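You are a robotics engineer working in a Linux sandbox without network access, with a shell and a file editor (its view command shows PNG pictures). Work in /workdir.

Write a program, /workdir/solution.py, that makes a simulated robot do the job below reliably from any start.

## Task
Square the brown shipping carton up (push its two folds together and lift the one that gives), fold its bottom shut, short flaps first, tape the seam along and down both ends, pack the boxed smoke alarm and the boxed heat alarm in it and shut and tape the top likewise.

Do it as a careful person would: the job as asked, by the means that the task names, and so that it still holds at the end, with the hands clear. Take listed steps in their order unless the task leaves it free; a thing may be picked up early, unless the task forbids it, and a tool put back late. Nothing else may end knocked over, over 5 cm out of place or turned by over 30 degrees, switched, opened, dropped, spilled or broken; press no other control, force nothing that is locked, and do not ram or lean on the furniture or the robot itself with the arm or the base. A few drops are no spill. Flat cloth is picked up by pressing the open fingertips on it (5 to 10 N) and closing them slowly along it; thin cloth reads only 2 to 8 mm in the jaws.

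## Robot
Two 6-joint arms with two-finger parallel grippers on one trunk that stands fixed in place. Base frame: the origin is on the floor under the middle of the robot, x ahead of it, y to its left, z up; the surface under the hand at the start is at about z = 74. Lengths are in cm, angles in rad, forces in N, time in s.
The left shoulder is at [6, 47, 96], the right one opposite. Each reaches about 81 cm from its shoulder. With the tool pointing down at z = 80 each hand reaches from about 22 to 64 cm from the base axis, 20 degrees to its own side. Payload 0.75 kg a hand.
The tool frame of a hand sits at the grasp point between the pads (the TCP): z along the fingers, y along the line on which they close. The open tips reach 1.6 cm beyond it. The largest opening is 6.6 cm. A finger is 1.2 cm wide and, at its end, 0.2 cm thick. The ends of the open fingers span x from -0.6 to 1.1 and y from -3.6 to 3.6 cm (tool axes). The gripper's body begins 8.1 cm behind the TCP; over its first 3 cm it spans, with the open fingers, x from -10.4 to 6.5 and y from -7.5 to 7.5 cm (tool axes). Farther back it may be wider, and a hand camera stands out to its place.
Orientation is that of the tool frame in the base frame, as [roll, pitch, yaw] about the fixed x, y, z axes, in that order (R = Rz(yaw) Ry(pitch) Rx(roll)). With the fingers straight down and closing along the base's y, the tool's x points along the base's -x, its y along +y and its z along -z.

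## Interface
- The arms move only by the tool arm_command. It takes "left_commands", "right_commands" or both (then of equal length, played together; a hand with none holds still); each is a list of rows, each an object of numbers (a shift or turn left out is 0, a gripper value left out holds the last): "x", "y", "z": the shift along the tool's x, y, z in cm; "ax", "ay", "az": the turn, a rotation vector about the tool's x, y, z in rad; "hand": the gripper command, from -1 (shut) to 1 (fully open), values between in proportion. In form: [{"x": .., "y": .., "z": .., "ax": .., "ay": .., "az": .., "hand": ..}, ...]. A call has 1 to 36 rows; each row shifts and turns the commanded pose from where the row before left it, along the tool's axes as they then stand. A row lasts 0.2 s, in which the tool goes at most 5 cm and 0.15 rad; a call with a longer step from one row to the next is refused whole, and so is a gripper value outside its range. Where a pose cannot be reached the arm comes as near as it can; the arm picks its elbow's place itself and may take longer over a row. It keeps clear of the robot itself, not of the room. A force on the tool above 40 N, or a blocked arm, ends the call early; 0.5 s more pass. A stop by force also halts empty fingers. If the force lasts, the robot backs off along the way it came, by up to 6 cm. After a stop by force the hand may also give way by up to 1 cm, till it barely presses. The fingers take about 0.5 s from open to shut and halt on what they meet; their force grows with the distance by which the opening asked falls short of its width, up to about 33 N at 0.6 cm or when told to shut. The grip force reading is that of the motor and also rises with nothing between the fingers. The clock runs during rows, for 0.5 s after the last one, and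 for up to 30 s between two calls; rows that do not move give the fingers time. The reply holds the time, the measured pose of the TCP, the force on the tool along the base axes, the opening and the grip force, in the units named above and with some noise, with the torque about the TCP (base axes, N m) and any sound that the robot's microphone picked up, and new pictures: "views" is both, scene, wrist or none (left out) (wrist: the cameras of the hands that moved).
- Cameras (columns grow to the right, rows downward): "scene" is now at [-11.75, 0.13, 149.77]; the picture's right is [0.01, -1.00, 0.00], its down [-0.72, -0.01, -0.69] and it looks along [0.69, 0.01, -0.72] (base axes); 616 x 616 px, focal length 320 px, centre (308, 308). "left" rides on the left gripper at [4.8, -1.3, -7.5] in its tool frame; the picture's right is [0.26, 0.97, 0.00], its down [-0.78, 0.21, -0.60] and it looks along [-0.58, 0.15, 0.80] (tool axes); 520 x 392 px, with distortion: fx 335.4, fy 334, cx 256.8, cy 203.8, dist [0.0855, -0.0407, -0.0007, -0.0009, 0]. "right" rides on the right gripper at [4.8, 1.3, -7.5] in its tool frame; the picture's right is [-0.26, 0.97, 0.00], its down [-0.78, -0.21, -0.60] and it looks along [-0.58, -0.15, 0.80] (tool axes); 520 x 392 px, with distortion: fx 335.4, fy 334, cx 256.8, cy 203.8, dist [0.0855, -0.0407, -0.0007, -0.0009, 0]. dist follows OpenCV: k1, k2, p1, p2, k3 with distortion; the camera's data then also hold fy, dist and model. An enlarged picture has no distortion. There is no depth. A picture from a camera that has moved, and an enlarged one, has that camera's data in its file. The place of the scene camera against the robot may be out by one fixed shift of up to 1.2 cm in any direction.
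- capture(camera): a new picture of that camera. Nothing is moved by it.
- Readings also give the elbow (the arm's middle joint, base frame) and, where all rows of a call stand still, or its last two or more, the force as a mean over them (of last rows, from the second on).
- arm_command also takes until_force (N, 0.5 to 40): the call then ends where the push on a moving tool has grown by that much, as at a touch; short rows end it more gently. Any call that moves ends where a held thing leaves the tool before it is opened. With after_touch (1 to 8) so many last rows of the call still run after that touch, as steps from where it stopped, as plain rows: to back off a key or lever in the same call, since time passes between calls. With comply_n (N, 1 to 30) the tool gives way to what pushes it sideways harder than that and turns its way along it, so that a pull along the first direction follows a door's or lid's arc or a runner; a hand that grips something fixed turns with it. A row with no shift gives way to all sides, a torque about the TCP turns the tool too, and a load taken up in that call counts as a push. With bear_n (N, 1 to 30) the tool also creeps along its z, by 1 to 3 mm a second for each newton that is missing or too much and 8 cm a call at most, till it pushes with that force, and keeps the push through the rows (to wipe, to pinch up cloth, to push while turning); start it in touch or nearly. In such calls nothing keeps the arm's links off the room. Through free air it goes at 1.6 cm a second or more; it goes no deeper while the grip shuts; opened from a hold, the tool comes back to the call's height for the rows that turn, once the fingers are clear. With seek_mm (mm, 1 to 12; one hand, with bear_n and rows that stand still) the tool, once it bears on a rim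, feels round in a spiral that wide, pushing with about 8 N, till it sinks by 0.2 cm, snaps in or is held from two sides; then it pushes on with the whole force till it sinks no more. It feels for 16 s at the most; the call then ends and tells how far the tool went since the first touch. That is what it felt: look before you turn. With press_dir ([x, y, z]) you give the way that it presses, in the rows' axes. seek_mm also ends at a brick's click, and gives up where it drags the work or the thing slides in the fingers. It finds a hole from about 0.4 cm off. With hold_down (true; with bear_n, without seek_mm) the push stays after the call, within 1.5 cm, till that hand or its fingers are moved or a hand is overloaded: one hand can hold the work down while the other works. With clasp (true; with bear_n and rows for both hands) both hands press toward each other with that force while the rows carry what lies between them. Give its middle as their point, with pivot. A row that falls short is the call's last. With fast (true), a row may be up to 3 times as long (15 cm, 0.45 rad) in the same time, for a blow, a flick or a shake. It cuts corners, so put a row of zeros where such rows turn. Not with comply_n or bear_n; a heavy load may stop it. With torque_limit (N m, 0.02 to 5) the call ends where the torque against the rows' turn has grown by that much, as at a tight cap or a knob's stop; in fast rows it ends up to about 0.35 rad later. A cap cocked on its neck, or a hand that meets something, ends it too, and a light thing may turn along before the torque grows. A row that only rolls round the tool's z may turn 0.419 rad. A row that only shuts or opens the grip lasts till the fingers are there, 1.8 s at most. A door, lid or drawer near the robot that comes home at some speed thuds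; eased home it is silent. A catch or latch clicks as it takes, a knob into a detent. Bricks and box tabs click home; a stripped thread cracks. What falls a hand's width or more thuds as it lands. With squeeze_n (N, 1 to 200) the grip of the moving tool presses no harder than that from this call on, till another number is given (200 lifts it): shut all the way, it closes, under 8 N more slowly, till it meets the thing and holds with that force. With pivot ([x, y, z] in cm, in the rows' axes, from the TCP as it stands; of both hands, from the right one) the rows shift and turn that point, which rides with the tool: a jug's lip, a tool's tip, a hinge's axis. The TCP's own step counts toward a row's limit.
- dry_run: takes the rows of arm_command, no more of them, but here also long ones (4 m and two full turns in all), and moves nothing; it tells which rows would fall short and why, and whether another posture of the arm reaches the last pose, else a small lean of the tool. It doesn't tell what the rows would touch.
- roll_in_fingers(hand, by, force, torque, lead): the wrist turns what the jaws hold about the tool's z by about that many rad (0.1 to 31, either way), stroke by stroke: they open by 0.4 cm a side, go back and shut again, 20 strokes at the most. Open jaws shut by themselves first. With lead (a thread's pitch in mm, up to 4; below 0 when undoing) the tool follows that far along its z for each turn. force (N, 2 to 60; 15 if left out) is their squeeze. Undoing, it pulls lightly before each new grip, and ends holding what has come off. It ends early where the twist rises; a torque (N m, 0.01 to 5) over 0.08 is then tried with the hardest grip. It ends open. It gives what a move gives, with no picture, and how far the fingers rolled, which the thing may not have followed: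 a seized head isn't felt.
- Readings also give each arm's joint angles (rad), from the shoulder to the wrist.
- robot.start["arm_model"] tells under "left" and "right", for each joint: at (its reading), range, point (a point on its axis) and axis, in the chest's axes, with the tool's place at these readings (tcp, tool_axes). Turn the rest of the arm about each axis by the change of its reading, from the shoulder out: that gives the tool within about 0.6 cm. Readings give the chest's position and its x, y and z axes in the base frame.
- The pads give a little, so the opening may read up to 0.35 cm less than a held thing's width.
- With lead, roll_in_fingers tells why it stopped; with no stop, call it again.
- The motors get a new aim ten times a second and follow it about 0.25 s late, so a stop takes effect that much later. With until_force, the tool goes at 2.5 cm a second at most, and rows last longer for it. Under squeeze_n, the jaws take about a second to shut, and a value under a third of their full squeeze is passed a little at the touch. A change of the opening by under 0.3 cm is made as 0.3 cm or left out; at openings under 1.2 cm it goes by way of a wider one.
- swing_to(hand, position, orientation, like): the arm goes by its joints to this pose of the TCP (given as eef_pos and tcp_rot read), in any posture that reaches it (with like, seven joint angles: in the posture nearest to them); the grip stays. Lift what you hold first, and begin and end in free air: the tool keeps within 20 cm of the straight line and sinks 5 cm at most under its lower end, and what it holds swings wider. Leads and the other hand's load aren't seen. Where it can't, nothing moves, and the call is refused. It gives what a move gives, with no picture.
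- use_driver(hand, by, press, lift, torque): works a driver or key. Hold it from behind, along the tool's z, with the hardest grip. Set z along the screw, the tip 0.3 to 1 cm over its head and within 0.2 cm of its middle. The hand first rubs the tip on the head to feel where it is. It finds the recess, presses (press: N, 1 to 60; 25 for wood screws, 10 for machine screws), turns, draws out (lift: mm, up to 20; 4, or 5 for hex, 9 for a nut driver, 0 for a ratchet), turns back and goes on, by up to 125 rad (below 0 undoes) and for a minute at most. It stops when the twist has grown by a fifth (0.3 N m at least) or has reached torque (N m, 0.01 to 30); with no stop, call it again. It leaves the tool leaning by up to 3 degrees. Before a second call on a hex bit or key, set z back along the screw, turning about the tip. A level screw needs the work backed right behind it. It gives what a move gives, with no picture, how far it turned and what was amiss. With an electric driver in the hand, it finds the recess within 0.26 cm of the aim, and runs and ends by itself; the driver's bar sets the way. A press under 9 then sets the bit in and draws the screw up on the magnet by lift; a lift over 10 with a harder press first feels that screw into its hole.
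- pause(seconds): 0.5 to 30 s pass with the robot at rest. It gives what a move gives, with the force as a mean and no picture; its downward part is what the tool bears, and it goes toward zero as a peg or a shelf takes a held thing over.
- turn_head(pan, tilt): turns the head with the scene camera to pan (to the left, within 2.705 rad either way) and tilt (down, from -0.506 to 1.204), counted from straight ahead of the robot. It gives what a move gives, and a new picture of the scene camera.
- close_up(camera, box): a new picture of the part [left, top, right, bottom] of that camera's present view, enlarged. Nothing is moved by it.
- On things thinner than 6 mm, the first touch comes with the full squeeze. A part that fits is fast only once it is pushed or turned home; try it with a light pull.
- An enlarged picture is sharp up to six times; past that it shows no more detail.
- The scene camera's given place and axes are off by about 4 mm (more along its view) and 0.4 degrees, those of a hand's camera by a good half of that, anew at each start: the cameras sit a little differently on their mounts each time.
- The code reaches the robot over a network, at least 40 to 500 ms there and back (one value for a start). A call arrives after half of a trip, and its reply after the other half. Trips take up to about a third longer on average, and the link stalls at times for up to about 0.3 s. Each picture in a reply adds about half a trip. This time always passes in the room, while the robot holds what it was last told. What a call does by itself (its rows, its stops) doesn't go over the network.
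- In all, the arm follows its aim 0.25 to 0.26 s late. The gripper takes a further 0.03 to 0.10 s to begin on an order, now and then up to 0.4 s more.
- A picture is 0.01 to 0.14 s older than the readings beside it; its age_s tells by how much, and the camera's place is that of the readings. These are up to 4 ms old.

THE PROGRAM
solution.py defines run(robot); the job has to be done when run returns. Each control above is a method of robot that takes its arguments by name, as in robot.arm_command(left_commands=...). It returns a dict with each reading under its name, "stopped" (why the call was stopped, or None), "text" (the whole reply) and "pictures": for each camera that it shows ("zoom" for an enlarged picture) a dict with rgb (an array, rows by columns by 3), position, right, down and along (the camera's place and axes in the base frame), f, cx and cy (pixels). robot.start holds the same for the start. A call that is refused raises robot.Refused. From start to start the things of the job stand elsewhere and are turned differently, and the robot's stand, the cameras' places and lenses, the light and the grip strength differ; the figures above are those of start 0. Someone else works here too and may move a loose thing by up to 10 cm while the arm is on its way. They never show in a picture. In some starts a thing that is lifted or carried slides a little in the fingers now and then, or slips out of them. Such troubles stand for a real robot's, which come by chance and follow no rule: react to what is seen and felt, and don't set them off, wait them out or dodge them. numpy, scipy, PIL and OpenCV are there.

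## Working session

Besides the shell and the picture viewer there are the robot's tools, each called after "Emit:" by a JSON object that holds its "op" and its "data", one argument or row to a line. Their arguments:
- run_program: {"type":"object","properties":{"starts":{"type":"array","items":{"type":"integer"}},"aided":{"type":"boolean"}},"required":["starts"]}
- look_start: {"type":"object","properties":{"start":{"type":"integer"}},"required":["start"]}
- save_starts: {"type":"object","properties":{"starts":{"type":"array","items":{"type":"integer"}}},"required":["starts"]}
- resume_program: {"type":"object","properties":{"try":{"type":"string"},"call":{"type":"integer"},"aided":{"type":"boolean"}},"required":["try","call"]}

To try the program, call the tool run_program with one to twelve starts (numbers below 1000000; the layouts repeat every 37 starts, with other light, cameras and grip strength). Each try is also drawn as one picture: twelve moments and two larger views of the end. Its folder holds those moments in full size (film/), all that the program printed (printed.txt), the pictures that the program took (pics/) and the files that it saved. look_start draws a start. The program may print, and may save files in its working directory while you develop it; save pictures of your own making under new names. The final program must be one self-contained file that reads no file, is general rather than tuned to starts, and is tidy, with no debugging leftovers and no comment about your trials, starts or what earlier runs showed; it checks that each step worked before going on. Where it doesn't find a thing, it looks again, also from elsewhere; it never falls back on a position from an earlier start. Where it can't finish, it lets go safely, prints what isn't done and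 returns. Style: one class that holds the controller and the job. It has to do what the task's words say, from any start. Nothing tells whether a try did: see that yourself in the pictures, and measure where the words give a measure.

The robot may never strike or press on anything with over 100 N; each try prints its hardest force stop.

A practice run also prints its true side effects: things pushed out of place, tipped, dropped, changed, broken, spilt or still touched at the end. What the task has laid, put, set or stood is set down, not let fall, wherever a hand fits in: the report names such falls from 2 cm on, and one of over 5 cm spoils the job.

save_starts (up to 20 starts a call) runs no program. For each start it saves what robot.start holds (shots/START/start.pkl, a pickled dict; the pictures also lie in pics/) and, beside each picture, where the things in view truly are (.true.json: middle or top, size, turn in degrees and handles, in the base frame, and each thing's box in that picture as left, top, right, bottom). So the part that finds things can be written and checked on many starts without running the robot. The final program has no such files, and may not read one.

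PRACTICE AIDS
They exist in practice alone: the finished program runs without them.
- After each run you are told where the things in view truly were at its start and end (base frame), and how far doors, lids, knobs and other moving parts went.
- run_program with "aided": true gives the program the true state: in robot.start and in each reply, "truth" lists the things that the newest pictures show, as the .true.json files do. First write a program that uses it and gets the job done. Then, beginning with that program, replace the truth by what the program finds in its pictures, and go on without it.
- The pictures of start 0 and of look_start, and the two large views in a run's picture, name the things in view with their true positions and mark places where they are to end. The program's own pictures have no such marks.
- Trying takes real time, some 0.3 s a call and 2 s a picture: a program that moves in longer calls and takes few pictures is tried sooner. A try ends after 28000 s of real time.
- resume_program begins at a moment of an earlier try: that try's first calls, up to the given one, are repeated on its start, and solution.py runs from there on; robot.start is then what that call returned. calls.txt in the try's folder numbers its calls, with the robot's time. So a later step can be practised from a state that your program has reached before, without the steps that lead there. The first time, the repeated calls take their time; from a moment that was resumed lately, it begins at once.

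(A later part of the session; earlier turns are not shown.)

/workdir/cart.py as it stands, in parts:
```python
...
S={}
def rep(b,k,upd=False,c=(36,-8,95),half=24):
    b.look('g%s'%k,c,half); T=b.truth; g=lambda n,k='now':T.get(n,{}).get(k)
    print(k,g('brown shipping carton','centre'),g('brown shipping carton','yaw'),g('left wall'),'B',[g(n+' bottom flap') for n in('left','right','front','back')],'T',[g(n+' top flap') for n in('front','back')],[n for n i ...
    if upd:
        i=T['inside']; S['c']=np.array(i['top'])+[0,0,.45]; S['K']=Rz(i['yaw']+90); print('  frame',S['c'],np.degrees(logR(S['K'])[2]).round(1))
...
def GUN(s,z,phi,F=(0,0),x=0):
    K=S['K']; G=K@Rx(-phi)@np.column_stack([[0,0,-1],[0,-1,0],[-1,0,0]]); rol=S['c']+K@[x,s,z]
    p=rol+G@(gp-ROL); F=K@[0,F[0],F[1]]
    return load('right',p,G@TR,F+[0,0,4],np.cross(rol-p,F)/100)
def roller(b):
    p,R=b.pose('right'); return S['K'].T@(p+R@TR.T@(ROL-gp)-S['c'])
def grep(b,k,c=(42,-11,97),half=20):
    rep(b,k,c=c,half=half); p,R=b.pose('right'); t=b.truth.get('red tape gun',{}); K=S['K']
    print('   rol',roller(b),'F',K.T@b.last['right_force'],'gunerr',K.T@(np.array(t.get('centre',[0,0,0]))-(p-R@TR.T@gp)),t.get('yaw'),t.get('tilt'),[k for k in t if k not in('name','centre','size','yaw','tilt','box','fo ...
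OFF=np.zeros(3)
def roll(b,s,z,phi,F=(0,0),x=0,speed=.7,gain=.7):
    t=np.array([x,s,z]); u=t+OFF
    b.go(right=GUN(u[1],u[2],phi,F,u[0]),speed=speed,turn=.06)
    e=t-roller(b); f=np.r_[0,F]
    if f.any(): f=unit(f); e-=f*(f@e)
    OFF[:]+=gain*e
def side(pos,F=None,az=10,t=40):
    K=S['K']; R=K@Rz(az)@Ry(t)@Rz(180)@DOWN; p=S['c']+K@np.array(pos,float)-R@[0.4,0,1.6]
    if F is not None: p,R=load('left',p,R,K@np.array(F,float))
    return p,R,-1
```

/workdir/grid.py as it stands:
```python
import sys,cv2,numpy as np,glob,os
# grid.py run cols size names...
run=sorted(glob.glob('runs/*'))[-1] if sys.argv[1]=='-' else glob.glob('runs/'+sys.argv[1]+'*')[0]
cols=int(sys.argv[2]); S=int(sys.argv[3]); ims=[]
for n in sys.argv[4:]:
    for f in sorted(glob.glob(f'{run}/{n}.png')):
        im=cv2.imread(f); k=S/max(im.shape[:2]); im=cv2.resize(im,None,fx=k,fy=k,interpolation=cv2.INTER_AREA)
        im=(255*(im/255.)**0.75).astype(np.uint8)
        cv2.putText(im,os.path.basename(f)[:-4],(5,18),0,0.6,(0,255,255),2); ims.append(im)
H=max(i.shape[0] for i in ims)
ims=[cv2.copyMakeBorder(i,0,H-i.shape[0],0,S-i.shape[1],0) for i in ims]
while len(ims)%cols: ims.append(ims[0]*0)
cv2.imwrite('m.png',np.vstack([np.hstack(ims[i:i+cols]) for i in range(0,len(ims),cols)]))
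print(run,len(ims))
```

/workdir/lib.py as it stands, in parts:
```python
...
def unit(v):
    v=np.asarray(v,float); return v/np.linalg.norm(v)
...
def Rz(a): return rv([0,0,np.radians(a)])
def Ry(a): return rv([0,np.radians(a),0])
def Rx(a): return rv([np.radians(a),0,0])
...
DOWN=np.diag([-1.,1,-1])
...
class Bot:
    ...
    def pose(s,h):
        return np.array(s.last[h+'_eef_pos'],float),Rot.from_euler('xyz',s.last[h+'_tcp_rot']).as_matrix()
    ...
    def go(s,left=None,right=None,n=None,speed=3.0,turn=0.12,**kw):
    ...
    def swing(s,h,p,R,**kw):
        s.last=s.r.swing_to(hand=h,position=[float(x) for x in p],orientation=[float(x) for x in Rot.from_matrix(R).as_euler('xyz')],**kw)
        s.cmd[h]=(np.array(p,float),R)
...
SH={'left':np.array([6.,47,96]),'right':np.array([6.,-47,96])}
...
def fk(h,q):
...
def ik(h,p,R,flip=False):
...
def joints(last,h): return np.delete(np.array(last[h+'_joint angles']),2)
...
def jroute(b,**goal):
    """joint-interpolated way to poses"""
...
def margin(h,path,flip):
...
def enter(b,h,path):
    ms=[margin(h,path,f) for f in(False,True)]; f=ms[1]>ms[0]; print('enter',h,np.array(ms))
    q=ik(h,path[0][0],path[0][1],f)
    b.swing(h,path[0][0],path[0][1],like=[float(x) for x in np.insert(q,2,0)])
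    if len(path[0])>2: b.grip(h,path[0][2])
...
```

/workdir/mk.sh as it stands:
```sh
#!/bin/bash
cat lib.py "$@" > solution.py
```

Emit:
{"op": "resume_program", "data": {
  "try": "046_start15",
  "call": 192,
  "aided": true
}}

```text
start 15: the program ran to its end; ended at 370 s after 29 calls; force stops 0; side effects: shipper back bottom is still touched; sh gun is still touched; picture: runs/047_start15/film.png
truly, at the start (base frame, cm): brown shipping carton middle [42.2, -13.6, 74.2], turned -95.0 degrees; boxed smoke alarm middle [35.0, 18.5, 79.2], turned -89.0 degrees; brown shipping carton inside top [36.5, -13.0, 82.8], turned -95.0 degrees; boxed heat alarm middle [52.0, 17.8, 79.2], turned -13.0 degrees; brown shipping carton left bottom flap middle [32.3, -9.1, 74.9], turned to 0.0 degrees (shut 90.0, open 0.0); brown shipping carton front bottom flap middle [31.6, -12.5, 74.2], turned to 0.0 degrees (shut 90.0, open 0.0); brown shipping carton left wall middle [42.5, -10.1, 74.9], turned to 2.0 degrees (shut 90.0, open 0.0); brown shipping carton back bottom flap middle [30.0, -29.5, 75.2], turned to 0.0 degrees (shut 90.0, open 0.0); brown shipping carton back wall middle [40.6, -30.5, 75.2], turned to 178.0 degrees (shut 90.0, open 0.0); brown shipping carton left top flap middle [52.7, -11.0, 74.9], turned to 0.0 degrees (shut 90.0, open 0.0); brown shipping carton front top flap middle [52.8, -14.6, 74.2], turned to 0.0 degrees (shut 90.0, open 0.0); brown shipping carton back top flap middle [51.2, -31.5, 75.2], turned to 0.0 degrees (shut 90.0, open 0.0)
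truly, at the end (base frame, cm): brown shipping carton middle [30.4, -16.4, 88.9], turned -46.0 degrees; boxed smoke alarm middle [30.8, 16.6, 76.6], turned -102.0 degrees; boxed heat alarm middle [52.0, 17.8, 79.2], turned -13.0 degrees; brown shipping carton back bottom flap middle [40.3, -7.9, 95.2], turned to 90.0 degrees (shut 90.0, open 0.0); red tape gun middle [23.3, 2.5, 113.2], turned -34.0 degrees; brown shipping carton left bottom flap middle [31.4, -5.1, 94.8], turned to 89.7 degrees (shut 90.0, open 0.0); brown shipping carton back wall middle [43.4, -4.9, 88.9], turned to 92.2 degrees (shut 90.0, open 0.0); brown shipping carton front bottom flap middle [33.6, -13.5, 95.2], turned to 89.8 degrees (shut 90.0, open 0.0); brown shipping carton right bottom flap middle [42.5, -16.3, 94.8], turned to 89.7 degrees (shut 90.0, open 0.0); brown shipping carton left wall middle [28.5, -1.9, 88.9], turned to 87.8 degrees (shut 90.0, open 0.0); brown shipping carton right wall middle [45.4, -19.5, 88.9], turned to 87.8 degrees (shut 90.0, open 0.0); brown shipping carton left top flap middle [28.5, -1.9, 78.6], turned to 0.0 degrees (shut 90.0, open 0.0); brown shipping carton front top flap middle [30.5, -16.4, 78.3], turned to 1.4 degrees (shut 90.0, open 0.0); carton leaflet middle [72.9, -21.8, 87.3], turned -92.0 degrees
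truly, parts that move: brown shipping carton left bottom flap turns from 90 (shut) to 0 (open) degrees: 0 at the start, 0 to 89.9 on the way, 89.7 at the end; brown shipping carton front bottom flap turns from 90 (shut) to 0 (open) degrees: 0 at the start, 0 to 90.2 on the way, 89.8 at the end; brown shipping carton left wall turns from 90 (shut) to 0 (open) degrees: 2 at the start, 2 to 87.8 on the way, 87.8 at the end; brown shipping carton back bottom flap turns from 90 (shut) to 0 (open) degrees: 0 at the start, 0 to 90.2 on the way, 90 at the end; brown shipping carton back wall turns from 90 (shut) to 0 (open) degrees: 178 at the start, 92.2 to 178 on the way, 92.2 at the end; brown shipping carton left top flap turns from 90 (shut) to 0 (open) degrees: 0 at the start, 0 to 0 on the way, 0 at the end; brown shipping carton front top flap turns from 90 (shut) to 0 (open) degrees: 0 at the start, -0.1 to 1.4 on the way, 1.4 at the end; brown shipping carton back top flap turns from 90 (shut) to 0 (open) degrees: 0 at the start, 0 to 0 on the way, 0 at the end
[0.37 9.95 2.59]
up (8.5, 2.6, 0) [-0.02  8.85  2.86]
press (8.5, 1.55, 10, (0, -5)) [-0.05  8.63  1.95]
0 [30.4, -16.1, 88.9] -46.0 87.7 B [89.7, 89.7, 89.9, 90.0] T [0.8, None] [] 
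   rol [-0.05  8.63  1.95] F [ 0.   -0.28  0.  ] gunerr [-0.13 -0.13 -0.4 ] -36.0 91 ['handles']
enter left [-9 -9]
1 [30.4, -16.4, 88.9] -46.0 87.7 B [89.8, 89.8, 89.9, 90.1] T [1.4, None] [] 
   rol [-0.2   8.55  1.54] F [-4.83 -3.13 -6.4 ] gunerr [-0.15  0.02  0.  ] -36.0 91 ['handles']
go (10.5, 1.55, 30, (0, -5)) [-0.5  10.82  1.37]
go (12, 1.55, 48, (0, -5)) [-0.37 12.39  0.9 ]
2 [30.4, -16.4, 88.9] -46.0 87.7 B [89.8, 89.8, 89.9, 90.1] T [1.4, None] [] 
   rol [-0.37 12.39  0.9 ] F [-10.02 -13.4   -9.7 ] gunerr [-0.18  0.08  0.34] -37.0 93 ['handles']
edge (12.9, 1.2, 50, (-2, -4)) [ 0.31 12.37  0.91]
edge (13.3, 0.4, 50, (-4, -2)) [ 0.34 12.4   0.84]
3 [30.4, -16.4, 88.9] -46.0 87.7 B [89.8, 89.8, 89.9, 90.1] T [1.4, None] [] 
   rol [ 0.34 12.4   0.84] F [-10.15  -9.94  -6.6 ] gunerr [-0.2   0.1   0.37] -37.0 93 ['handles']
  TEXT heard: snap, rip
dn (13.3, -1, 50, (-5, 0)) [ 0.16 12.8  -0.5 ]
dn (13.3, -2.5, 50, (-5, 0)) [ 0.13 12.7  -2.5 ]
dn (13.3, -4, 50, (-5, 0)) [ 0.01 12.66 -3.89]
dn (13.3, -5, 50, (-5, 0)) [ 0.01 12.63 -5.04]
4 [30.4, -16.4, 88.9] -46.0 87.7 B [89.8, 89.8, 89.8, 90.0] T [1.4, None] [] 
   rol [ 0.01 12.63 -5.04] F [-0.5   4.09  0.4 ] gunerr [-0.19  0.17  0.28] -37.0 94 ['handles']
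  TEXT heard: snap
cut (13.3, -5, 43, (-4, 0)) [-0.09 12.75 -6.38]
cut (13.3, -5, 36, (-4, 0)) [-0.09 13.12 -5.48]
cut (13.545, -5, 29, (-4, 0)) [ 0.05 13.48 -4.88]
cut (13.790000000000001, -5, 22, (-4, 0)) [-0.03 14.09 -4.49]
cut (14.035, -5, 15, (-4, 0)) [ 0.14 14.74 -4.14]
5 [30.4, -16.4, 88.9] -46.0 87.8 B [89.7, 89.8, 89.8, 90.0] T [1.4, None] [] 
   rol [ 0.14 14.74 -4.14] F [ 8.74 13.8   6.7 ] gunerr [-0.17  0.1   0.03] -28.0 93 ['handles']
off (17, -5, 25) [-1.06 16.86 -5.31]
6 [30.4, -16.4, 88.9] -46.0 87.8 B [89.7, 89.7, 89.8, 90.0] T [1.4, None] [] 
   rol [-1.06 16.86 -5.31] F [-6.53 -6.76 -6.6 ] gunerr [-0.09  0.16  0.13] -35.0 92 ['handles']
off (17, 3, 25) [-0.28 17.19  3.  ]
7 [30.4, -16.4, 88.9] -46.0 87.8 B [89.7, 89.7, 89.8, 90.0] T [1.4, None] [] 
   rol [-0.28 17.19  3.  ] F [-12.04 -11.03 -13.6 ] gunerr [-0.26  0.    0.13] -34.0 93 ['handles']
```

```bash
cd /workdir; python3 grid.py - 4 420 'g?'
```

```text
runs/047_start15 8
```

View /workdir/m.png

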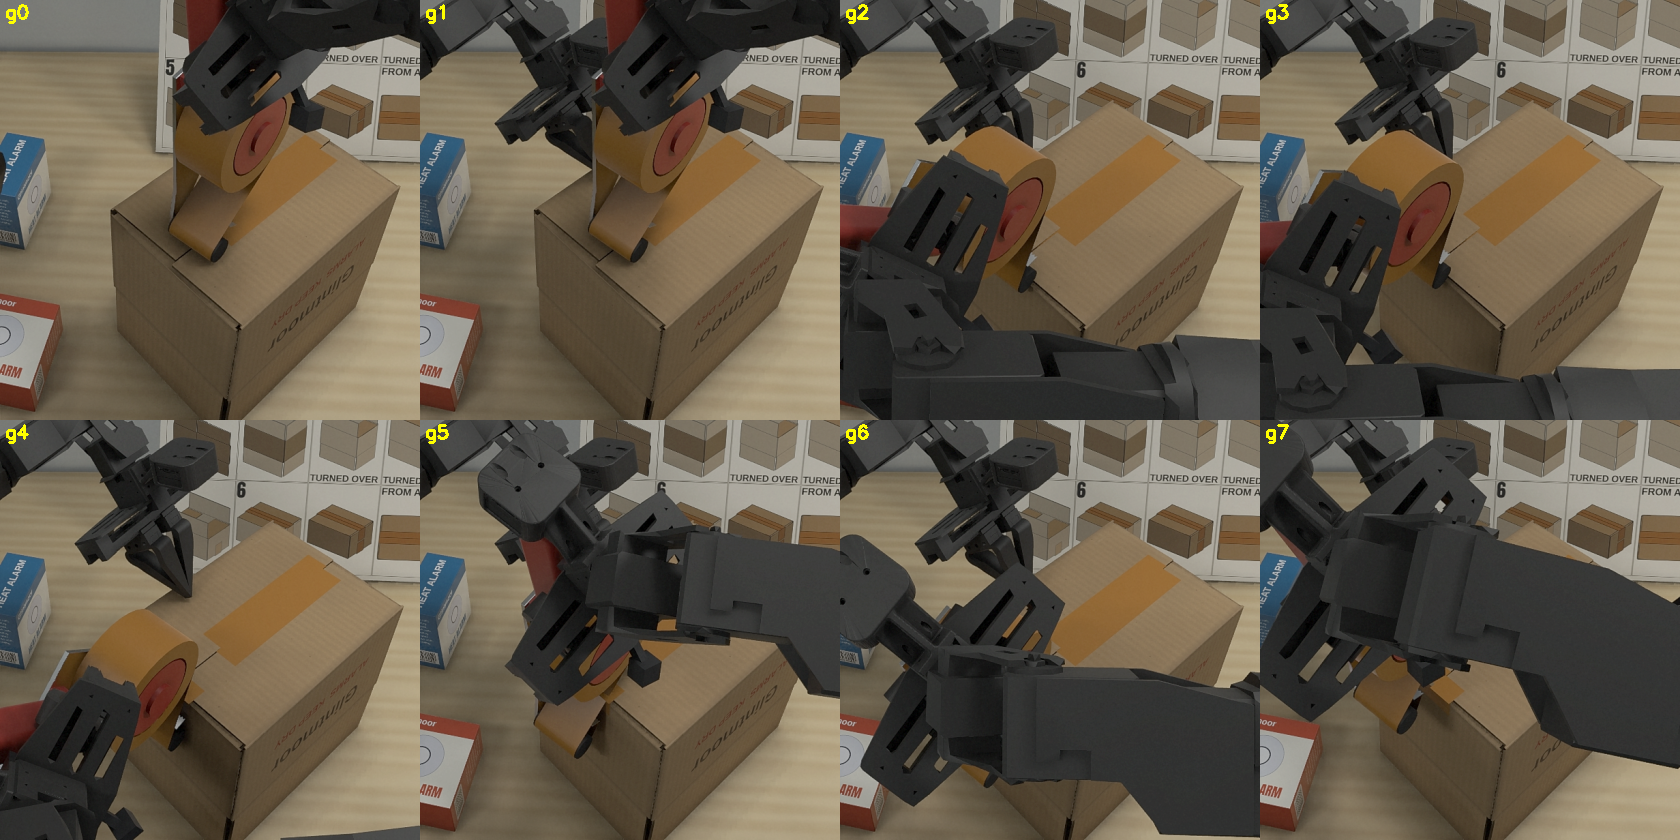

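```bash
cd /workdir
cat >> cart.py <<'EOF'
def press(b,s,z,phi,F,x=0,speed=1.,gain=.6,k=''):
    """the coordinate along F follows the measured one"""
    t=np.array([x,s,z],float); f=unit(np.r_[0,F]); u=t+OFF; u+=f*(f@(roller(b)-u))
    b.go(right=GUN(u[1],u[2],phi,F,u[0]),speed=speed,turn=.07)
    e=t-roller(b); e-=f*(f@e); OFF[:]+=gain*e; OFF[:]-=f*(f@OFF)
    print(k,(s,z,phi),roller(b),OFF)
EOF
cat > e21.py <<'EOF'
def run(robot):
    b=Bot(robot)
    S['c']=np.array([38.95,-10.0,94.95]); S['K']=Rz(51.5)
    p,R=GUN(-17,2,0); jroute(b,right=(p+[-3,-12,0],R))
    roll(b,-16,1,-5,speed=1.5)
    for i in range(2): roll(b,-14.5,-5.5,-5,speed=1.5)
    for z in(-5.5,-5.5,-4,-2.5,-1,0,.7): press(b,0,z,-5,(9,0))
    grep(b,'0')
    r=roller(b); press(b,r[1]+.6,r[2]+.6,-5,(6,-6)); r=roller(b); press(b,r[1]+.6,r[2]+.4,-5,(5,-6)); grep(b,'1')
    for s in(-10.5,-9,-7,-5,-3): press(b,s,0,-5,(0,-9))
    grep(b,'2')
    p=b.pose('left')[0]; b.go(left=[(p+[0,0,2],None),(p+[0,4,8],None),(p+[0,12,12],None)],speed=1.5)
    ws=[side([7,9,9],az=30),side([6,4,3],az=30),side([6,4,.6],(0,0,-12),az=30)]
    enter(b,'left',ws); b.go(left=ws[1:],speed=1.5); rep(b,'3',1)
    for s,ph in((-1,0),(1,5),(3,10),(5,17),(7,25),(9,35),(10.5,45),(11.7,55)): press(b,s,0,ph,(0,-9))
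    grep(b,'4',c=(34,-6,97))
    r=roller(b); press(b,r[1]+.8,r[2]-.5,58,(-4,-8)); r=roller(b); press(b,r[1]+.5,r[2]-.8,60,(-7,-4))
    for z in(-1,-2.5,-4,-5.5): press(b,0,z,60,(-9,0))
    grep(b,'5',c=(34,-6,97))
    for ph in(52,44,36,28): press(b,0,-5.5,ph,(-5,0))
    roll(b,17,-5,45); roll(b,19,0,60); roll(b,19,4,65); grep(b,'6',c=(34,-6,97))
EOF
./mk.sh cart.py e21.py
```

```text
(no output)
```

Emit:
{"op": "resume_program", "data": {
  "try": "043_start15",
  "call": 133,
  "aided": true
}}

```text
start 15: the program crashed; ended at 299 s after 31 calls; force stops 0; side effects: shipper left is still touched; sh gun is still touched; picture: runs/048_start15/film.png
truly, at the start (base frame, cm): brown shipping carton middle [42.2, -13.6, 74.2], turned -95.0 degrees; boxed smoke alarm middle [35.0, 18.5, 79.2], turned -89.0 degrees; brown shipping carton inside top [36.5, -13.0, 82.8], turned -95.0 degrees; boxed heat alarm middle [52.0, 17.8, 79.2], turned -13.0 degrees; brown shipping carton left bottom flap middle [32.3, -9.1, 74.9], turned to 0.0 degrees (shut 90.0, open 0.0); brown shipping carton front bottom flap middle [31.6, -12.5, 74.2], turned to 0.0 degrees (shut 90.0, open 0.0); brown shipping carton left wall middle [42.5, -10.1, 74.9], turned to 2.0 degrees (shut 90.0, open 0.0); brown shipping carton back bottom flap middle [30.0, -29.5, 75.2], turned to 0.0 degrees (shut 90.0, open 0.0); brown shipping carton back wall middle [40.6, -30.5, 75.2], turned to 178.0 degrees (shut 90.0, open 0.0); brown shipping carton left top flap middle [52.7, -11.0, 74.9], turned to 0.0 degrees (shut 90.0, open 0.0); brown shipping carton front top flap middle [52.8, -14.6, 74.2], turned to 0.0 degrees (shut 90.0, open 0.0); brown shipping carton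 back top flap middle [51.2, -31.5, 75.2], turned to 0.0 degrees (shut 90.0, open 0.0)
truly, at the end (base frame, cm): brown shipping carton middle [27.4, -13.1, 88.9], turned -35.0 degrees; boxed smoke alarm middle [30.8, 16.6, 76.6], turned -102.0 degrees; brown shipping carton inside top [32.3, -6.0, 94.6], turned -35.0 degrees; boxed heat alarm middle [52.0, 17.8, 79.2], turned -13.0 degrees; brown shipping carton back bottom flap middle [34.3, -2.0, 95.2], turned to 89.9 degrees (shut 90.0, open 0.0); red tape gun middle [41.5, -14.0, 104.1], turned -50.0 degrees; brown shipping carton right bottom flap middle [38.4, -10.4, 94.8], turned to 89.7 degrees (shut 90.0, open 0.0); brown shipping carton back wall middle [36.7, 1.6, 88.9], turned to 87.9 degrees (shut 90.0, open 0.0); brown shipping carton front bottom flap middle [29.8, -9.5, 95.2], turned to 89.9 degrees (shut 90.0, open 0.0); brown shipping carton right wall middle [42.1, -12.7, 88.9], turned to 92.1 degrees (shut 90.0, open 0.0); brown shipping carton left bottom flap middle [25.7, -1.2, 94.8], turned to 89.7 degrees (shut 90.0, open 0.0); brown shipping carton back top flap middle [36.8, 1.6, 78.3], turned to -1.1 degrees (shut 90.0, open 0.0); brown shipping carton left wall middle [22.0, 1.2, 88.9], turned to 92.1 degrees (shut 90.0, open 0.0); brown shipping carton front top flap middle [27.4, -13.1, 78.3], turned to 0.6 degrees (shut 90.0, open 0.0); brown shipping carton left top flap middle [22.0, 1.2, 78.7], turned to 0.0 degrees (shut 90.0, open 0.0); carton leaflet middle [72.9, -21.8, 87.3], turned -92.0 degrees
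truly, parts that move: brown shipping carton left bottom flap turns from 90 (shut) to 0 (open) degrees: 0 at the start, 0 to 90 on the way, 89.7 at the end; brown shipping carton front bottom flap turns from 90 (shut) to 0 (open) degrees: 0 at the start, 0 to 90.3 on the way, 89.9 at the end; brown shipping carton left wall turns from 90 (shut) to 0 (open) degrees: 2 at the start, 2 to 92.1 on the way, 92.1 at the end; brown shipping carton back bottom flap turns from 90 (shut) to 0 (open) degrees: 0 at the start, 0 to 90.1 on the way, 89.9 at the end; brown shipping carton back wall turns from 90 (shut) to 0 (open) degrees: 178 at the start, 87.9 to 178 on the way, 87.9 at the end; brown shipping carton left top flap turns from 90 (shut) to 0 (open) degrees: 0 at the start, 0 to 0 on the way, 0 at the end; brown shipping carton front top flap turns from 90 (shut) to 0 (open) degrees: 0 at the start, -3.5 to 8.2 on the way, 0.6 at the end; brown shipping carton back top flap turns from 90 (shut) to 0 (open) degrees: 0 at the start, -2.3 to 0 on the way, -1.1 at the end
ard: rip
 (np.float64(-10.806115776686838), np.float64(1.7043894721877364), -5) [ -0.18 -11.14   1.65] [-0.2   0.34  0.28]
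1 [33.1, -16.6, 89.0] -39.0 87.7 B [90.0, 90.0, 90.3, 89.9] T [-2.5, None] [] 
   rol [ -0.18 -11.14   1.65] F [-6.69 -1.87 -9.8 ] gunerr [-0.29 -0.25 -0.31] -23.0 90 ['handles']
 (-10.5, 0, -5) [ -0.5  -11.78   1.31] [0.1  1.11 0.  ]
  TEXT heard: rip
 (-9, 0, -5) [ -0.71 -11.94  -0.49] [0.52 2.87 0.  ]
  TEXT heard: rip
 (-7, 0, -5) [ -0.76 -11.48  -2.32] [0.98 5.56 0.  ]
  TEXT heard: rip
 (-5, 0, -5) [ -0.05 -10.1   -3.44] [1.01 8.62 0.  ]
  STOP stopped in row 6 (right hand): the arm was blocked; the commanded pose is now the measured
 (-3, 0, -5) [ 0.5  -7.99 -4.26] [ 0.71 11.61  0.  ]
2 [32.8, -16.1, 88.8] -27.0 92.1 B [90.0, 90.0, 90.3, 90.1] T [8.2, -0.5] [] 
   rol [ 0.5  -7.99 -4.26] F [ 1.99 -2.5  -1.5 ] gunerr [-0.17 -0.65 -0.19] -37.0 88 ['handles']
enter left [0.62 0.52]
3 [27.2, -13.4, 88.9] -36.0 92.1 B [89.7, 89.7, 90.0, 90.0] T [2.6, -2.2] [] 
  frame [32.3  -6.4  95.05] 54.0
  STOP stopped in row 15 (right hand): the arm was blocked; the commanded pose is now the measure
 (-1, 0, 0) [ -0.02 -11.81  -5.86] [ 0.72 18.1   0.  ]
  STOP stopped in row 11 (right hand): the arm was blocked; the commanded pose is now the measure
 (1, 0, 5) [ -0.63 -11.86  -6.15] [ 1.1  25.82  0.  ]
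  STOP stopped in row 12 (right hand): the arm was blocked; the commanded pose is now the measure
 (3, 0, 10) [ -1.47 -12.12  -5.8 ] [ 1.98 34.89  0.  ]
Traceback (most recent call last):
  File "solution.py", line 210, in run
    for s,ph in((-1,0),(1,5),(3,10),(5,17),(7,25),(9,35),(10.5,45),(11.7,55)): press(b,s,0,ph,(0,-9))
                                                                               ~~~~~^^^^^^^^^^^^^^^^^
  File "solution.py", line 193, in press
    b.go(right=GUN(u[1],u[2],phi,F,u[0]),speed=speed,turn=.07)
               ~~~^^^^^^^^^^^^^^^^^^^^^^
  File "solution.py", line 173, in GUN
    return load('right',p,G@TR,F+[0,0,4],np.cross(rol-p,F)/100)
  File "solution.py", line 113, in load
    q=ik(h,p,R); J=fk(h,q)[2]
                   ~~^^^^^
  File "solution.py", line 87, in fk
    a=np.asarray(q)*SG[h]; e=np.eye(3)
      ~~~~~~~~~~~~~^~~~~~
TypeError: unsupported operand type(s) for *: 'NoneType' and 'float'
```

```bash
cd /workdir; python3 grid.py - 4 420 'g?'; cat runs/048*/printed.txt | head -30
```

```text
runs/048_start15 4
  TEXT heard: rip
 (0, -5.5, -5) [  0.32 -13.03  -5.16] [-0.6   0.   -0.04]
 (0, -5.5, -5) [  0.2  -12.34  -5.39] [-0.72  0.   -0.1 ]
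 (0, -4, -5) [ -0.25 -11.74  -4.79] [-0.57  0.    0.37]
 (0, -2.5, -5) [ -0.22 -11.69  -2.86] [-0.44  0.    0.58]
  TEXT heard: rip
 (0, -1, -5) [ -0.01 -11.65  -0.53] [-0.44  0.    0.3 ]
 (0, 0, -5) [  0.   -11.59   0.35] [-0.44  0.    0.09]
 (0, 0.7, -5) [  0.03 -11.52   1.05] [-0.46  0.   -0.12]
0 [33.1, -16.6, 89.0] -39.0 87.7 B [90.0, 90.0, 90.3, 89.9] T [-2.5, None] [] 
   rol [  0.03 -11.52   1.05] F [-4.09 -5.3  -9.7 ] gunerr [-0.17 -0.24 -0.24] 23.0 91 ['handles']
 (np.float64(-10.918947052041979), np.float64(1.6459427390963897), -5) [ -0.24 -11.41   1.3 ] [-0.31  0.19  0.19]
  TEXT heard: rip
 (np.float64(-10.806115776686838), np.float64(1.7043894721877364), -5) [ -0.18 -11.14   1.65] [-0.2   0.34  0.28]
1 [33.1, -16.6, 89.0] -39.0 87.7 B [90.0, 90.0, 90.3, 89.9] T [-2.5, None] [] 
   rol [ -0.18 -11.14   1.65] F [-6.69 -1.87 -9.8 ] gunerr [-0.29 -0.25 -0.31] -23.0 90 ['handles']
 (-10.5, 0, -5) [ -0.5  -11.78   1.31] [0.1  1.11 0.  ]
  TEXT heard: rip
 (-9, 0, -5) [ -0.71 -11.94  -0.49] [0.52 2.87 0.  ]
  TEXT heard: rip
 (-7, 0, -5) [ -0.76 -11.48  -2.32] [0.98 5.56 0.  ]
  TEXT heard: rip
 (-5, 0, -5) [ -0.05 -10.1   -3.44] [1.01 8.62 0.  ]
  STOP stopped in row 6 (right hand): the arm was blocked; the commanded pose is now the measured
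 (-3, 0, -5) [ 0.5  -7.99 -4.26] [ 0.71 11.61  0.  ]
2 [32.8, -16.1, 88.8] -27.0 92.1 B [90.0, 90.0, 90.3, 90.1] T [8.2, -0.5] [] 
   rol [ 0.5  -7.99 -4.26] F [ 1.99 -2.5  -1.5 ] gunerr [-0.17 -0.65 -0.19] -37.0 88 ['handles']
enter left [0.62 0.52]
3 [27.2, -13.4, 88.9] -36.0 92.1 B [89.7, 89.7, 90.0, 90.0] T [2.6, -2.2] [] 
  frame [32.3  -6.4  95.05] 54.0
```

View /workdir/m.png

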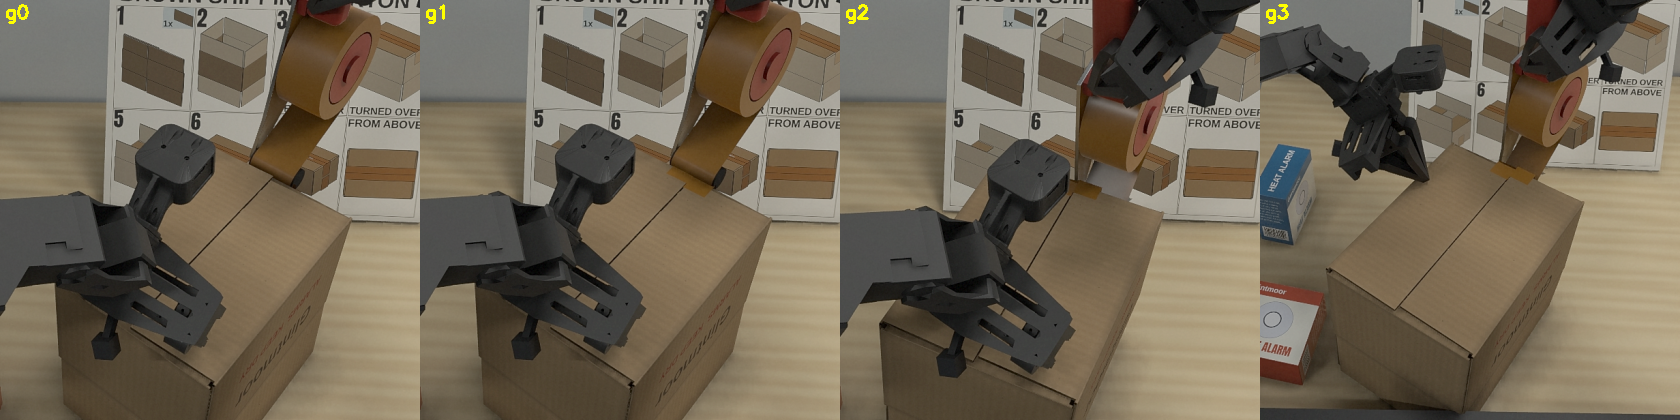

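```bash
cd /workdir
cat > e22.py <<'EOF'
def run(robot):
    b=Bot(robot); h='right'
    R=Rx(40)@DOWN; p=np.array([38,-20,105.])
    b.swing(h,p,R); q0=ik(h,p,R); print(q0)
    def to(q,n):
        qa=ik(h,*b.cmd[h]); b.go(right=[fk(h,qa+(q-qa)*i/n)[:2] for i in range(1,n+1)],n=1)
        return (joints(b.last,h)-q)*1000
    for n in(2,8):
        for k in range(2):
            for s in(1,-1):
                e=to(q0+s*0.03,n+1); print(n,s,e,b.last['right_force'])
    e=to(q0,3); print('0',e)
    robot.pause(seconds=2); b.go(right=(None,None)); print('wait',(joints(b.last,h)-q0)*1000)
    for d in(0.004,0.008,0.012,0.016,0.012,0.008,0.004,0,-.004,-.008,-.012,-.016): print(d,to(q0+d,1)+d*1000)
EOF
./mk.sh e22.py
```

```text
(no output)
```

Emit:
{"op": "run_program", "data": {
  "starts": [15,52]
}}

```text
start 15: the program ran to its end; ended at 37 s after 24 calls; force stops 0; side effects: none; picture: runs/049_start15/film.png
truly, at the start (base frame, cm): brown shipping carton middle [42.2, -13.6, 74.2], turned -95.0 degrees; boxed smoke alarm middle [35.0, 18.5, 79.2], turned -89.0 degrees; brown shipping carton inside top [36.5, -13.0, 82.8], turned -95.0 degrees; boxed heat alarm middle [52.0, 17.8, 79.2], turned -13.0 degrees; brown shipping carton left bottom flap middle [32.3, -9.1, 74.9], turned to 0.0 degrees (shut 90.0, open 0.0); brown shipping carton front bottom flap middle [31.6, -12.5, 74.2], turned to 0.0 degrees (shut 90.0, open 0.0); brown shipping carton left wall middle [42.5, -10.1, 74.9], turned to 2.0 degrees (shut 90.0, open 0.0); brown shipping carton back bottom flap middle [30.0, -29.5, 75.2], turned to 0.0 degrees (shut 90.0, open 0.0); brown shipping carton back wall middle [40.6, -30.5, 75.2], turned to 178.0 degrees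 (shut 90.0, open 0.0); brown shipping carton left top flap middle [52.7, -11.0, 74.9], turned to 0.0 degrees (shut 90.0, open 0.0); brown shipping carton front top flap middle [52.8, -14.6, 74.2], turned to 0.0 degrees (shut 90.0, open 0.0); brown shipping carton back top flap middle [51.2, -31.5, 75.2], turned to 0.0 degrees (shut 90.0, open 0.0)
truly, at the end (base frame, cm): boxed smoke alarm middle [35.0, 18.5, 79.2], turned -89.0 degrees; brown shipping carton inside top [36.5, -13.0, 82.8], turned -95.0 degrees; boxed heat alarm middle [52.0, 17.8, 79.2], turned -13.0 degrees; brown shipping carton back wall middle [40.6, -30.5, 75.2], turned to 178.0 degrees (shut 90.0, open 0.0); brown shipping carton left wall middle [42.5, -10.1, 74.9], turned to 2.0 degrees (shut 90.0, open 0.0); brown shipping carton back bottom flap middle [30.0, -29.5, 75.2], turned to 0.0 degrees (shut 90.0, open 0.0); brown shipping carton front bottom flap middle [31.6, -12.5, 74.2], turned to 0.0 degrees (shut 90.0, open 0.0); brown shipping carton left bottom flap middle [32.3, -9.1, 74.9], turned to 0.0 degrees (shut 90.0, open 0.0); brown shipping carton back top flap middle [51.2, -31.5, 75.2], turned to 0.0 degrees (shut 90.0, open 0.0); brown shipping carton front top flap middle [52.8, -14.6, 74.2], turned to 0.0 degrees (shut 90.0, open 0.0); brown shipping carton left top flap middle [52.7, -11.0, 74.9], turned to 0.0 degrees (shut 90.0, open 0.0); carton leaflet middle [72.9, -21.8, 87.3], turned -92.0 degrees; red tape gun middle [42.4, -53.8, 76.9], turned 5.0 degrees
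truly, parts that move: brown shipping carton left bottom flap turns from 90 (shut) to 0 (open) degrees: 0 at the start, 0 to 0 on the way, 0 at the end; brown shipping carton front bottom flap turns from 90 (shut) to 0 (open) degrees: 0 at the start, 0 to 0 on the way, 0 at the end; brown shipping carton left wall turns from 90 (shut) to 0 (open) degrees: 2 at the start, 2 to 2 on the way, 2 at the end; brown shipping carton back bottom flap turns from 90 (shut) to 0 (open) degrees: 0 at the start, 0 to 0 on the way, 0 at the end; brown shipping carton back wall turns from 90 (shut) to 0 (open) degrees: 178 at the start, 178 to 178 on the way, 178 at the end; brown shipping carton left top flap turns from 90 (shut) to 0 (open) degrees: 0 at the start, 0 to 0 on the way, 0 at the end; brown shipping carton front top flap turns from 90 (shut) to 0 (open) degrees: 0 at the start, 0 to 0 on the way, 0 at the end; brown shipping carton back top flap turns from 90 (shut) to 0 (open) degrees: 0 at the start, 0 to 0 on the way, 0 at the end
[ 0.42 -0.01  1.78  0.7   1.16  0.2 ]
2 1 [-3.52  0.57  4.01 -8.33 -4.44  0.56] [1.4, 0.7, 3.1]
2 -1 [ 0.48 22.57 18.01  0.67  0.56  0.56] [2.5, 0.2, -4.5]
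2 1 [-6.52  2.57  2.01 -4.33 -3.44 -5.44] [0.6, 0.3, 2.5]
2 -1 [ 2.48 22.57 18.01  0.67  0.56  2.56] [2.2, 0.7, -4.7]
8 1 [-4.52  0.57  5.01 -3.33 -4.44 -3.44] [0.3, 0.5, 2.5]
8 -1 [ 0.48 24.57 18.01  4.67  4.56 -2.44] [2.5, 1.3, -4.6]
8 1 [  0.48   0.57   2.01 -11.33  -6.44   3.56] [-0.3, 0.5, 3.2]
8 -1 [ 4.48 24.57 15.01 -4.33  7.56  2.56] [1.7, 1.3, -4.2]
0 [-1.52  1.57  2.01 -8.33 -6.44 -1.44]
wait [-1.52  3.57  6.01 -8.33 -4.44 -1.44]
0.004 [ 0.48  4.57  9.01 -2.33 -1.44  0.56]
0.008 [ 5.48 10.57 13.01  2.67  0.56  5.56]
0.012 [ 7.48 15.57 16.01  9.67  9.56  5.56]
0.016 [18.48 16.57 21.01  9.67  9.56 17.56]
0.012 [14.48 18.57 23.01 12.67 12.56  7.56]
0.008 [11.48 18.57 21.01  9.67 11.56  7.56]
0.004 [ 5.48 18.57 18.01  4.67  9.56  7.56]
0 [ 2.48 18.57 11.01 -4.33  7.56  3.56]
-0.004 [-2.52 18.57  9.01 -4.33  2.56 -6.44]
-0.008 [-4.52 15.57  9.01 -6.33 -8.44 -8.44]
-0.012 [-11.52  13.57   4.01  -9.33  -9.44 -16.44]
-0.016 [-11.52   6.57   4.01 -13.33 -15.44 -16.44]

start 52: the program ran to its end; ended at 37 s after 24 calls; force stops 0; side effects: none; picture: runs/049_start52/film.png
truly, at the start (base frame, cm): brown shipping carton middle [42.2, -13.5, 74.2], turned -95.0 degrees; boxed smoke alarm middle [35.0, 18.5, 79.2], turned -89.0 degrees; brown shipping carton inside top [36.5, -13.0, 82.8], turned -95.0 degrees; boxed heat alarm middle [52.0, 17.8, 79.2], turned -13.0 degrees; brown shipping carton left wall middle [42.5, -10.0, 74.9], turned to 2.0 degrees (shut 90.0, open 0.0); brown shipping carton front bottom flap middle [31.6, -12.5, 74.2], turned to 0.0 degrees (shut 90.0, open 0.0); brown shipping carton left bottom flap middle [32.3, -9.1, 74.9], turned to 0.0 degrees (shut 90.0, open 0.0); brown shipping carton back wall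 middle [40.6, -30.5, 75.2], turned to 178.0 degrees (shut 90.0, open 0.0); brown shipping carton back bottom flap middle [30.0, -29.4, 75.2], turned to 0.0 degrees (shut 90.0, open 0.0); brown shipping carton front top flap middle [52.8, -14.5, 74.2], turned to 0.0 degrees (shut 90.0, open 0.0); brown shipping carton left top flap middle [52.7, -11.0, 74.9], turned to 0.0 degrees (shut 90.0, open 0.0); brown shipping carton back top flap middle [51.2, -31.5, 75.2], turned to 0.0 degrees (shut 90.0, open 0.0); carton leaflet middle [72.9, -21.8, 87.3], turned -92.0 degrees; red tape gun middle [42.4, -53.8, 76.9], turned 5.0 degrees
truly, at the end (base frame, cm): brown shipping carton middle [42.2, -13.5, 74.2], turned -95.0 degrees; boxed smoke alarm middle [35.0, 18.5, 79.2], turned -89.0 degrees; brown shipping carton inside top [36.5, -13.0, 82.8], turned -95.0 degrees; boxed heat alarm middle [52.0, 17.8, 79.2], turned -13.0 degrees; brown shipping carton back wall middle [40.6, -30.5, 75.2], turned to 178.0 degrees (shut 90.0, open 0.0); brown shipping carton left wall middle [42.5, -10.0, 74.9], turned to 2.0 degrees (shut 90.0, open 0.0); brown shipping carton back bottom flap middle [30.0, -29.4, 75.2], turned to 0.0 degrees (shut 90.0, open 0.0); brown shipping carton front bottom flap middle [31.6, -12.5, 74.2], turned to 0.0 degrees (shut 90.0, open 0.0); brown shipping carton left bottom flap middle [32.3, -9.1, 74.9], turned to 0.0 degrees (shut 90.0, open 0.0); brown shipping carton back top flap middle [51.2, -31.5, 75.2], turned to 0.0 degrees (shut 90.0, open 0.0); brown shipping carton front top flap middle [52.8, -14.5, 74.2], turned to 0.0 degrees (shut 90.0, open 0.0); brown shipping carton left top flap middle [52.7, -11.0, 74.9], turned to 0.0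 degrees (shut 90.0, open 0.0); carton leaflet middle [72.9, -21.8, 87.3], turned -92.0 degrees; red tape gun middle [42.4, -53.8, 76.9], turned 5.0 degrees
truly, parts that move: brown shipping carton left wall turns from 90 (shut) to 0 (open) degrees: 2 at the start, 2 to 2 on the way, 2 at the end; brown shipping carton front bottom flap turns from 90 (shut) to 0 (open) degrees: 0 at the start, 0 to 0 on the way, 0 at the end; brown shipping carton left bottom flap turns from 90 (shut) to 0 (open) degrees: 0 at the start, 0 to 0 on the way, 0 at the end; brown shipping carton back wall turns from 90 (shut) to 0 (open) degrees: 178 at the start, 178 to 178 on the way, 178 at the end; brown shipping carton back bottom flap turns from 90 (shut) to 0 (open) degrees: 0 at the start, 0 to 0 on the way, 0 at the end; brown shipping carton front top flap turns from 90 (shut) to 0 (open) degrees: 0 at the start, 0 to 0 on the way, 0 at the end; brown shipping carton left top flap turns from 90 (shut) to 0 (open) degrees: 0 at the start, 0 to 0 on the way, 0 at the end; brown shipping carton back top flap turns from 90 (shut) to 0 (open) degrees: 0 at the start, 0 to 0 on the way, 0 at the end
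[ 0.42 -0.01  1.78  0.7   1.16  0.2 ]
2 1 [-4.52  7.57  0.01 -3.33 -3.44 -8.44] [0.9, 0.3, 3.2]
2 -1 [ 4.48 27.57  8.01 -4.33  7.56  6.56] [0.9, 0.5, -4.0]
2 1 [-1.52 -0.43  2.01 -6.33  0.56 -1.44] [0.9, 0.4, 3.1]
2 -1 [ 6.48 20.57 22.01 -2.33  2.56  4.56] [1.9, 0.4, -3.6]
8 1 [ -1.52  -2.43   4.01 -11.33  -3.44   3.56] [-1.0, -0.4, 2.1]
8 -1 [ 2.48 24.57 17.01  0.67  4.56 -2.44] [1.4, 0.5, -4.0]
8 1 [  2.48  -0.43   5.01 -10.33  -8.44   1.56] [0.5, 0.5, 2.1]
8 -1 [ 0.48 17.57 24.01  2.67  2.56  0.56] [1.8, 0.6, -3.6]
0 [-2.52  4.57  0.01 -2.33 -2.44 -4.44]
wait [-1.52  4.57  2.01 -2.33 -2.44 -4.44]
0.004 [ 4.48  6.57  9.01 -1.33 -2.44  3.56]
0.008 [ 7.48 13.57 11.01  2.67  2.56  9.56]
0.012 [ 9.48 16.57 11.01  5.67  7.56  9.56]
0.016 [14.48 20.57 20.01 11.67 14.56 16.56]
0.012 [14.48 20.57 20.01 11.67 14.56 10.56]
0.008 [12.48 20.57 16.01  2.67 12.56 16.56]
0.004 [ 7.48 20.57 14.01  2.67  9.56 10.56]
0 [ 2.48 20.57 11.01  0.67  5.56  5.56]
-0.004 [ 0.48 20.57  7.01 -2.33  0.56 -3.44]
-0.008 [-4.52 18.57  6.01 -6.33 -6.44 -3.44]
-0.012 [-11.52  18.57  -2.99 -11.33  -6.44 -10.44]
-0.016 [-11.52  11.57  -4.99 -18.33 -11.44 -10.44]
```

```bash
cd /workdir
cat > e23.py <<'EOF'
def run(robot):
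    b=Bot(robot); rng=np.random.default_rng(1); D=[]
    def rand(h):
        s=1 if h=='left' else -1
        while 1:
            p=np.array([rng.uniform(28,50),s*rng.uniform(14,50),rng.uniform(97,116)])
            R=Rz(rng.uniform(-60,60))@Ry(-rng.uniform(-10,50))@Rx(-s*rng.uniform(0,70))@Rz(rng.uniform(-60,60))@DOWN
            q=ik(h,p,R)
            if q is not None and margin(h,[(p,R)],False)>.45 and q[4]>.35 and abs(q[3])<1.9 and abs(q[5])<2 and abs(q[2])>.6: return p,R
    for k in range(22):
        jroute(b,left=rand('left'),right=rand('right'))
        q0={h:ik(h,*b.cmd[h]) for h in SH}; sg={h:rng.choice([-1,1],6) for h in SH}
        for s in(1,-1):
            b.go(**{h:[fk(h,q0[h]+sg[h]*f)[:2] for f in((-.015*s,-.03*s,-.03*s,-.015*s,0))] for h in SH},n=1)
            for h in SH: D.append(dict(h=h,q=q0[h].tolist(),s=(s*sg[h]).tolist(),m=joints(b.last,h).tolist(),p=b.last[h+'_eef_pos'],F=b.last[h+'_force']))
    json.dump(D,open('d.json','w'))
EOF
./mk.sh e23.py
```

```text
(no output)
```

Emit:
{"op": "run_program", "data": {
  "starts": [15]
}}

```text
start 15: the program ran to its end; ended at 219 s after 71 calls; force stops 0; side effects: none; picture: runs/050_start15/film.png
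truly, at the start (base frame, cm): brown shipping carton middle [42.2, -13.6, 74.2], turned -95.0 degrees; boxed smoke alarm middle [35.0, 18.5, 79.2], turned -89.0 degrees; brown shipping carton inside top [36.5, -13.0, 82.8], turned -95.0 degrees; boxed heat alarm middle [52.0, 17.8, 79.2], turned -13.0 degrees; brown shipping carton left bottom flap middle [32.3, -9.1, 74.9], turned to 0.0 degrees (shut 90.0, open 0.0); brown shipping carton front bottom flap middle [31.6, -12.5, 74.2], turned to 0.0 degrees (shut 90.0, open 0.0); brown shipping carton left wall middle [42.5, -10.1, 74.9], turned to 2.0 degrees (shut 90.0, open 0.0); brown shipping carton back bottom flap middle [30.0, -29.5, 75.2], turned to 0.0 degrees (shut 90.0, open 0.0); brown shipping carton back wall middle [40.6, -30.5, 75.2], turned to 178.0 degrees (shut 90.0, open 0.0); brown shipping carton left top flap middle [52.7, -11.0, 74.9], turned to 0.0 degrees (shut 90.0, open 0.0); brown shipping carton front top flap middle [52.8, -14.6, 74.2], turned to 0.0 degrees (shut 90.0, open 0.0); brown shipping carton back top flap middle [51.2, -31.5, 75.2], turned to 0.0 degrees (shut 90.0, open 0.0)
truly, at the end (base frame, cm): boxed smoke alarm middle [35.0, 18.5, 79.2], turned -89.0 degrees; brown shipping carton inside top [36.5, -13.0, 82.8], turned -95.0 degrees; boxed heat alarm middle [52.0, 17.8, 79.2], turned -13.0 degrees; brown shipping carton back wall middle [40.6, -30.5, 75.2], turned to 178.0 degrees (shut 90.0, open 0.0); brown shipping carton back bottom flap middle [30.0, -29.5, 75.2], turned to 0.0 degrees (shut 90.0, open 0.0); brown shipping carton back top flap middle [51.2, -31.5, 75.2], turned to 0.0 degrees (shut 90.0, open 0.0); red tape gun middle [42.4, -53.8,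 76.9], turned 5.0 degrees; brown shipping carton front bottom flap middle [31.6, -12.5, 74.2], turned to 0.0 degrees (shut 90.0, open 0.0); brown shipping carton left wall middle [42.5, -10.1, 74.9], turned to 2.0 degrees (shut 90.0, open 0.0); brown shipping carton front top flap middle [52.8, -14.6, 74.2], turned to 0.0 degrees (shut 90.0, open 0.0); brown shipping carton left bottom flap middle [32.3, -9.1, 74.9], turned to 0.0 degrees (shut 90.0, open 0.0); brown shipping carton left top flap middle [52.7, -11.0, 74.9], turned to 0.0 degrees (shut 90.0, open 0.0); carton leaflet middle [72.9, -21.8, 87.3], turned -92.0 degrees
truly, parts that move: brown shipping carton left bottom flap turns from 90 (shut) to 0 (open) degrees: 0 at the start, 0 to 0 on the way, 0 at the end; brown shipping carton front bottom flap turns from 90 (shut) to 0 (open) degrees: 0 at the start, 0 to 0 on the way, 0 at the end; brown shipping carton left wall turns from 90 (shut) to 0 (open) degrees: 2 at the start, 2 to 2 on the way, 2 at the end; brown shipping carton back bottom flap turns from 90 (shut) to 0 (open) degrees: 0 at the start, 0 to 0 on the way, 0 at the end; brown shipping carton back wall turns from 90 (shut) to 0 (open) degrees: 178 at the start, 178 to 178 on the way, 178 at the end; brown shipping carton left top flap turns from 90 (shut) to 0 (open) degrees: 0 at the start, 0 to 0 on the way, 0 at the end; brown shipping carton front top flap turns from 90 (shut) to 0 (open) degrees: 0 at the start, 0 to 0 on the way, 0 at the end; brown shipping carton back top flap turns from 90 (shut) to 0 (open) degrees: 0 at the start, 0 to 0 on the way, 0 at the end
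```

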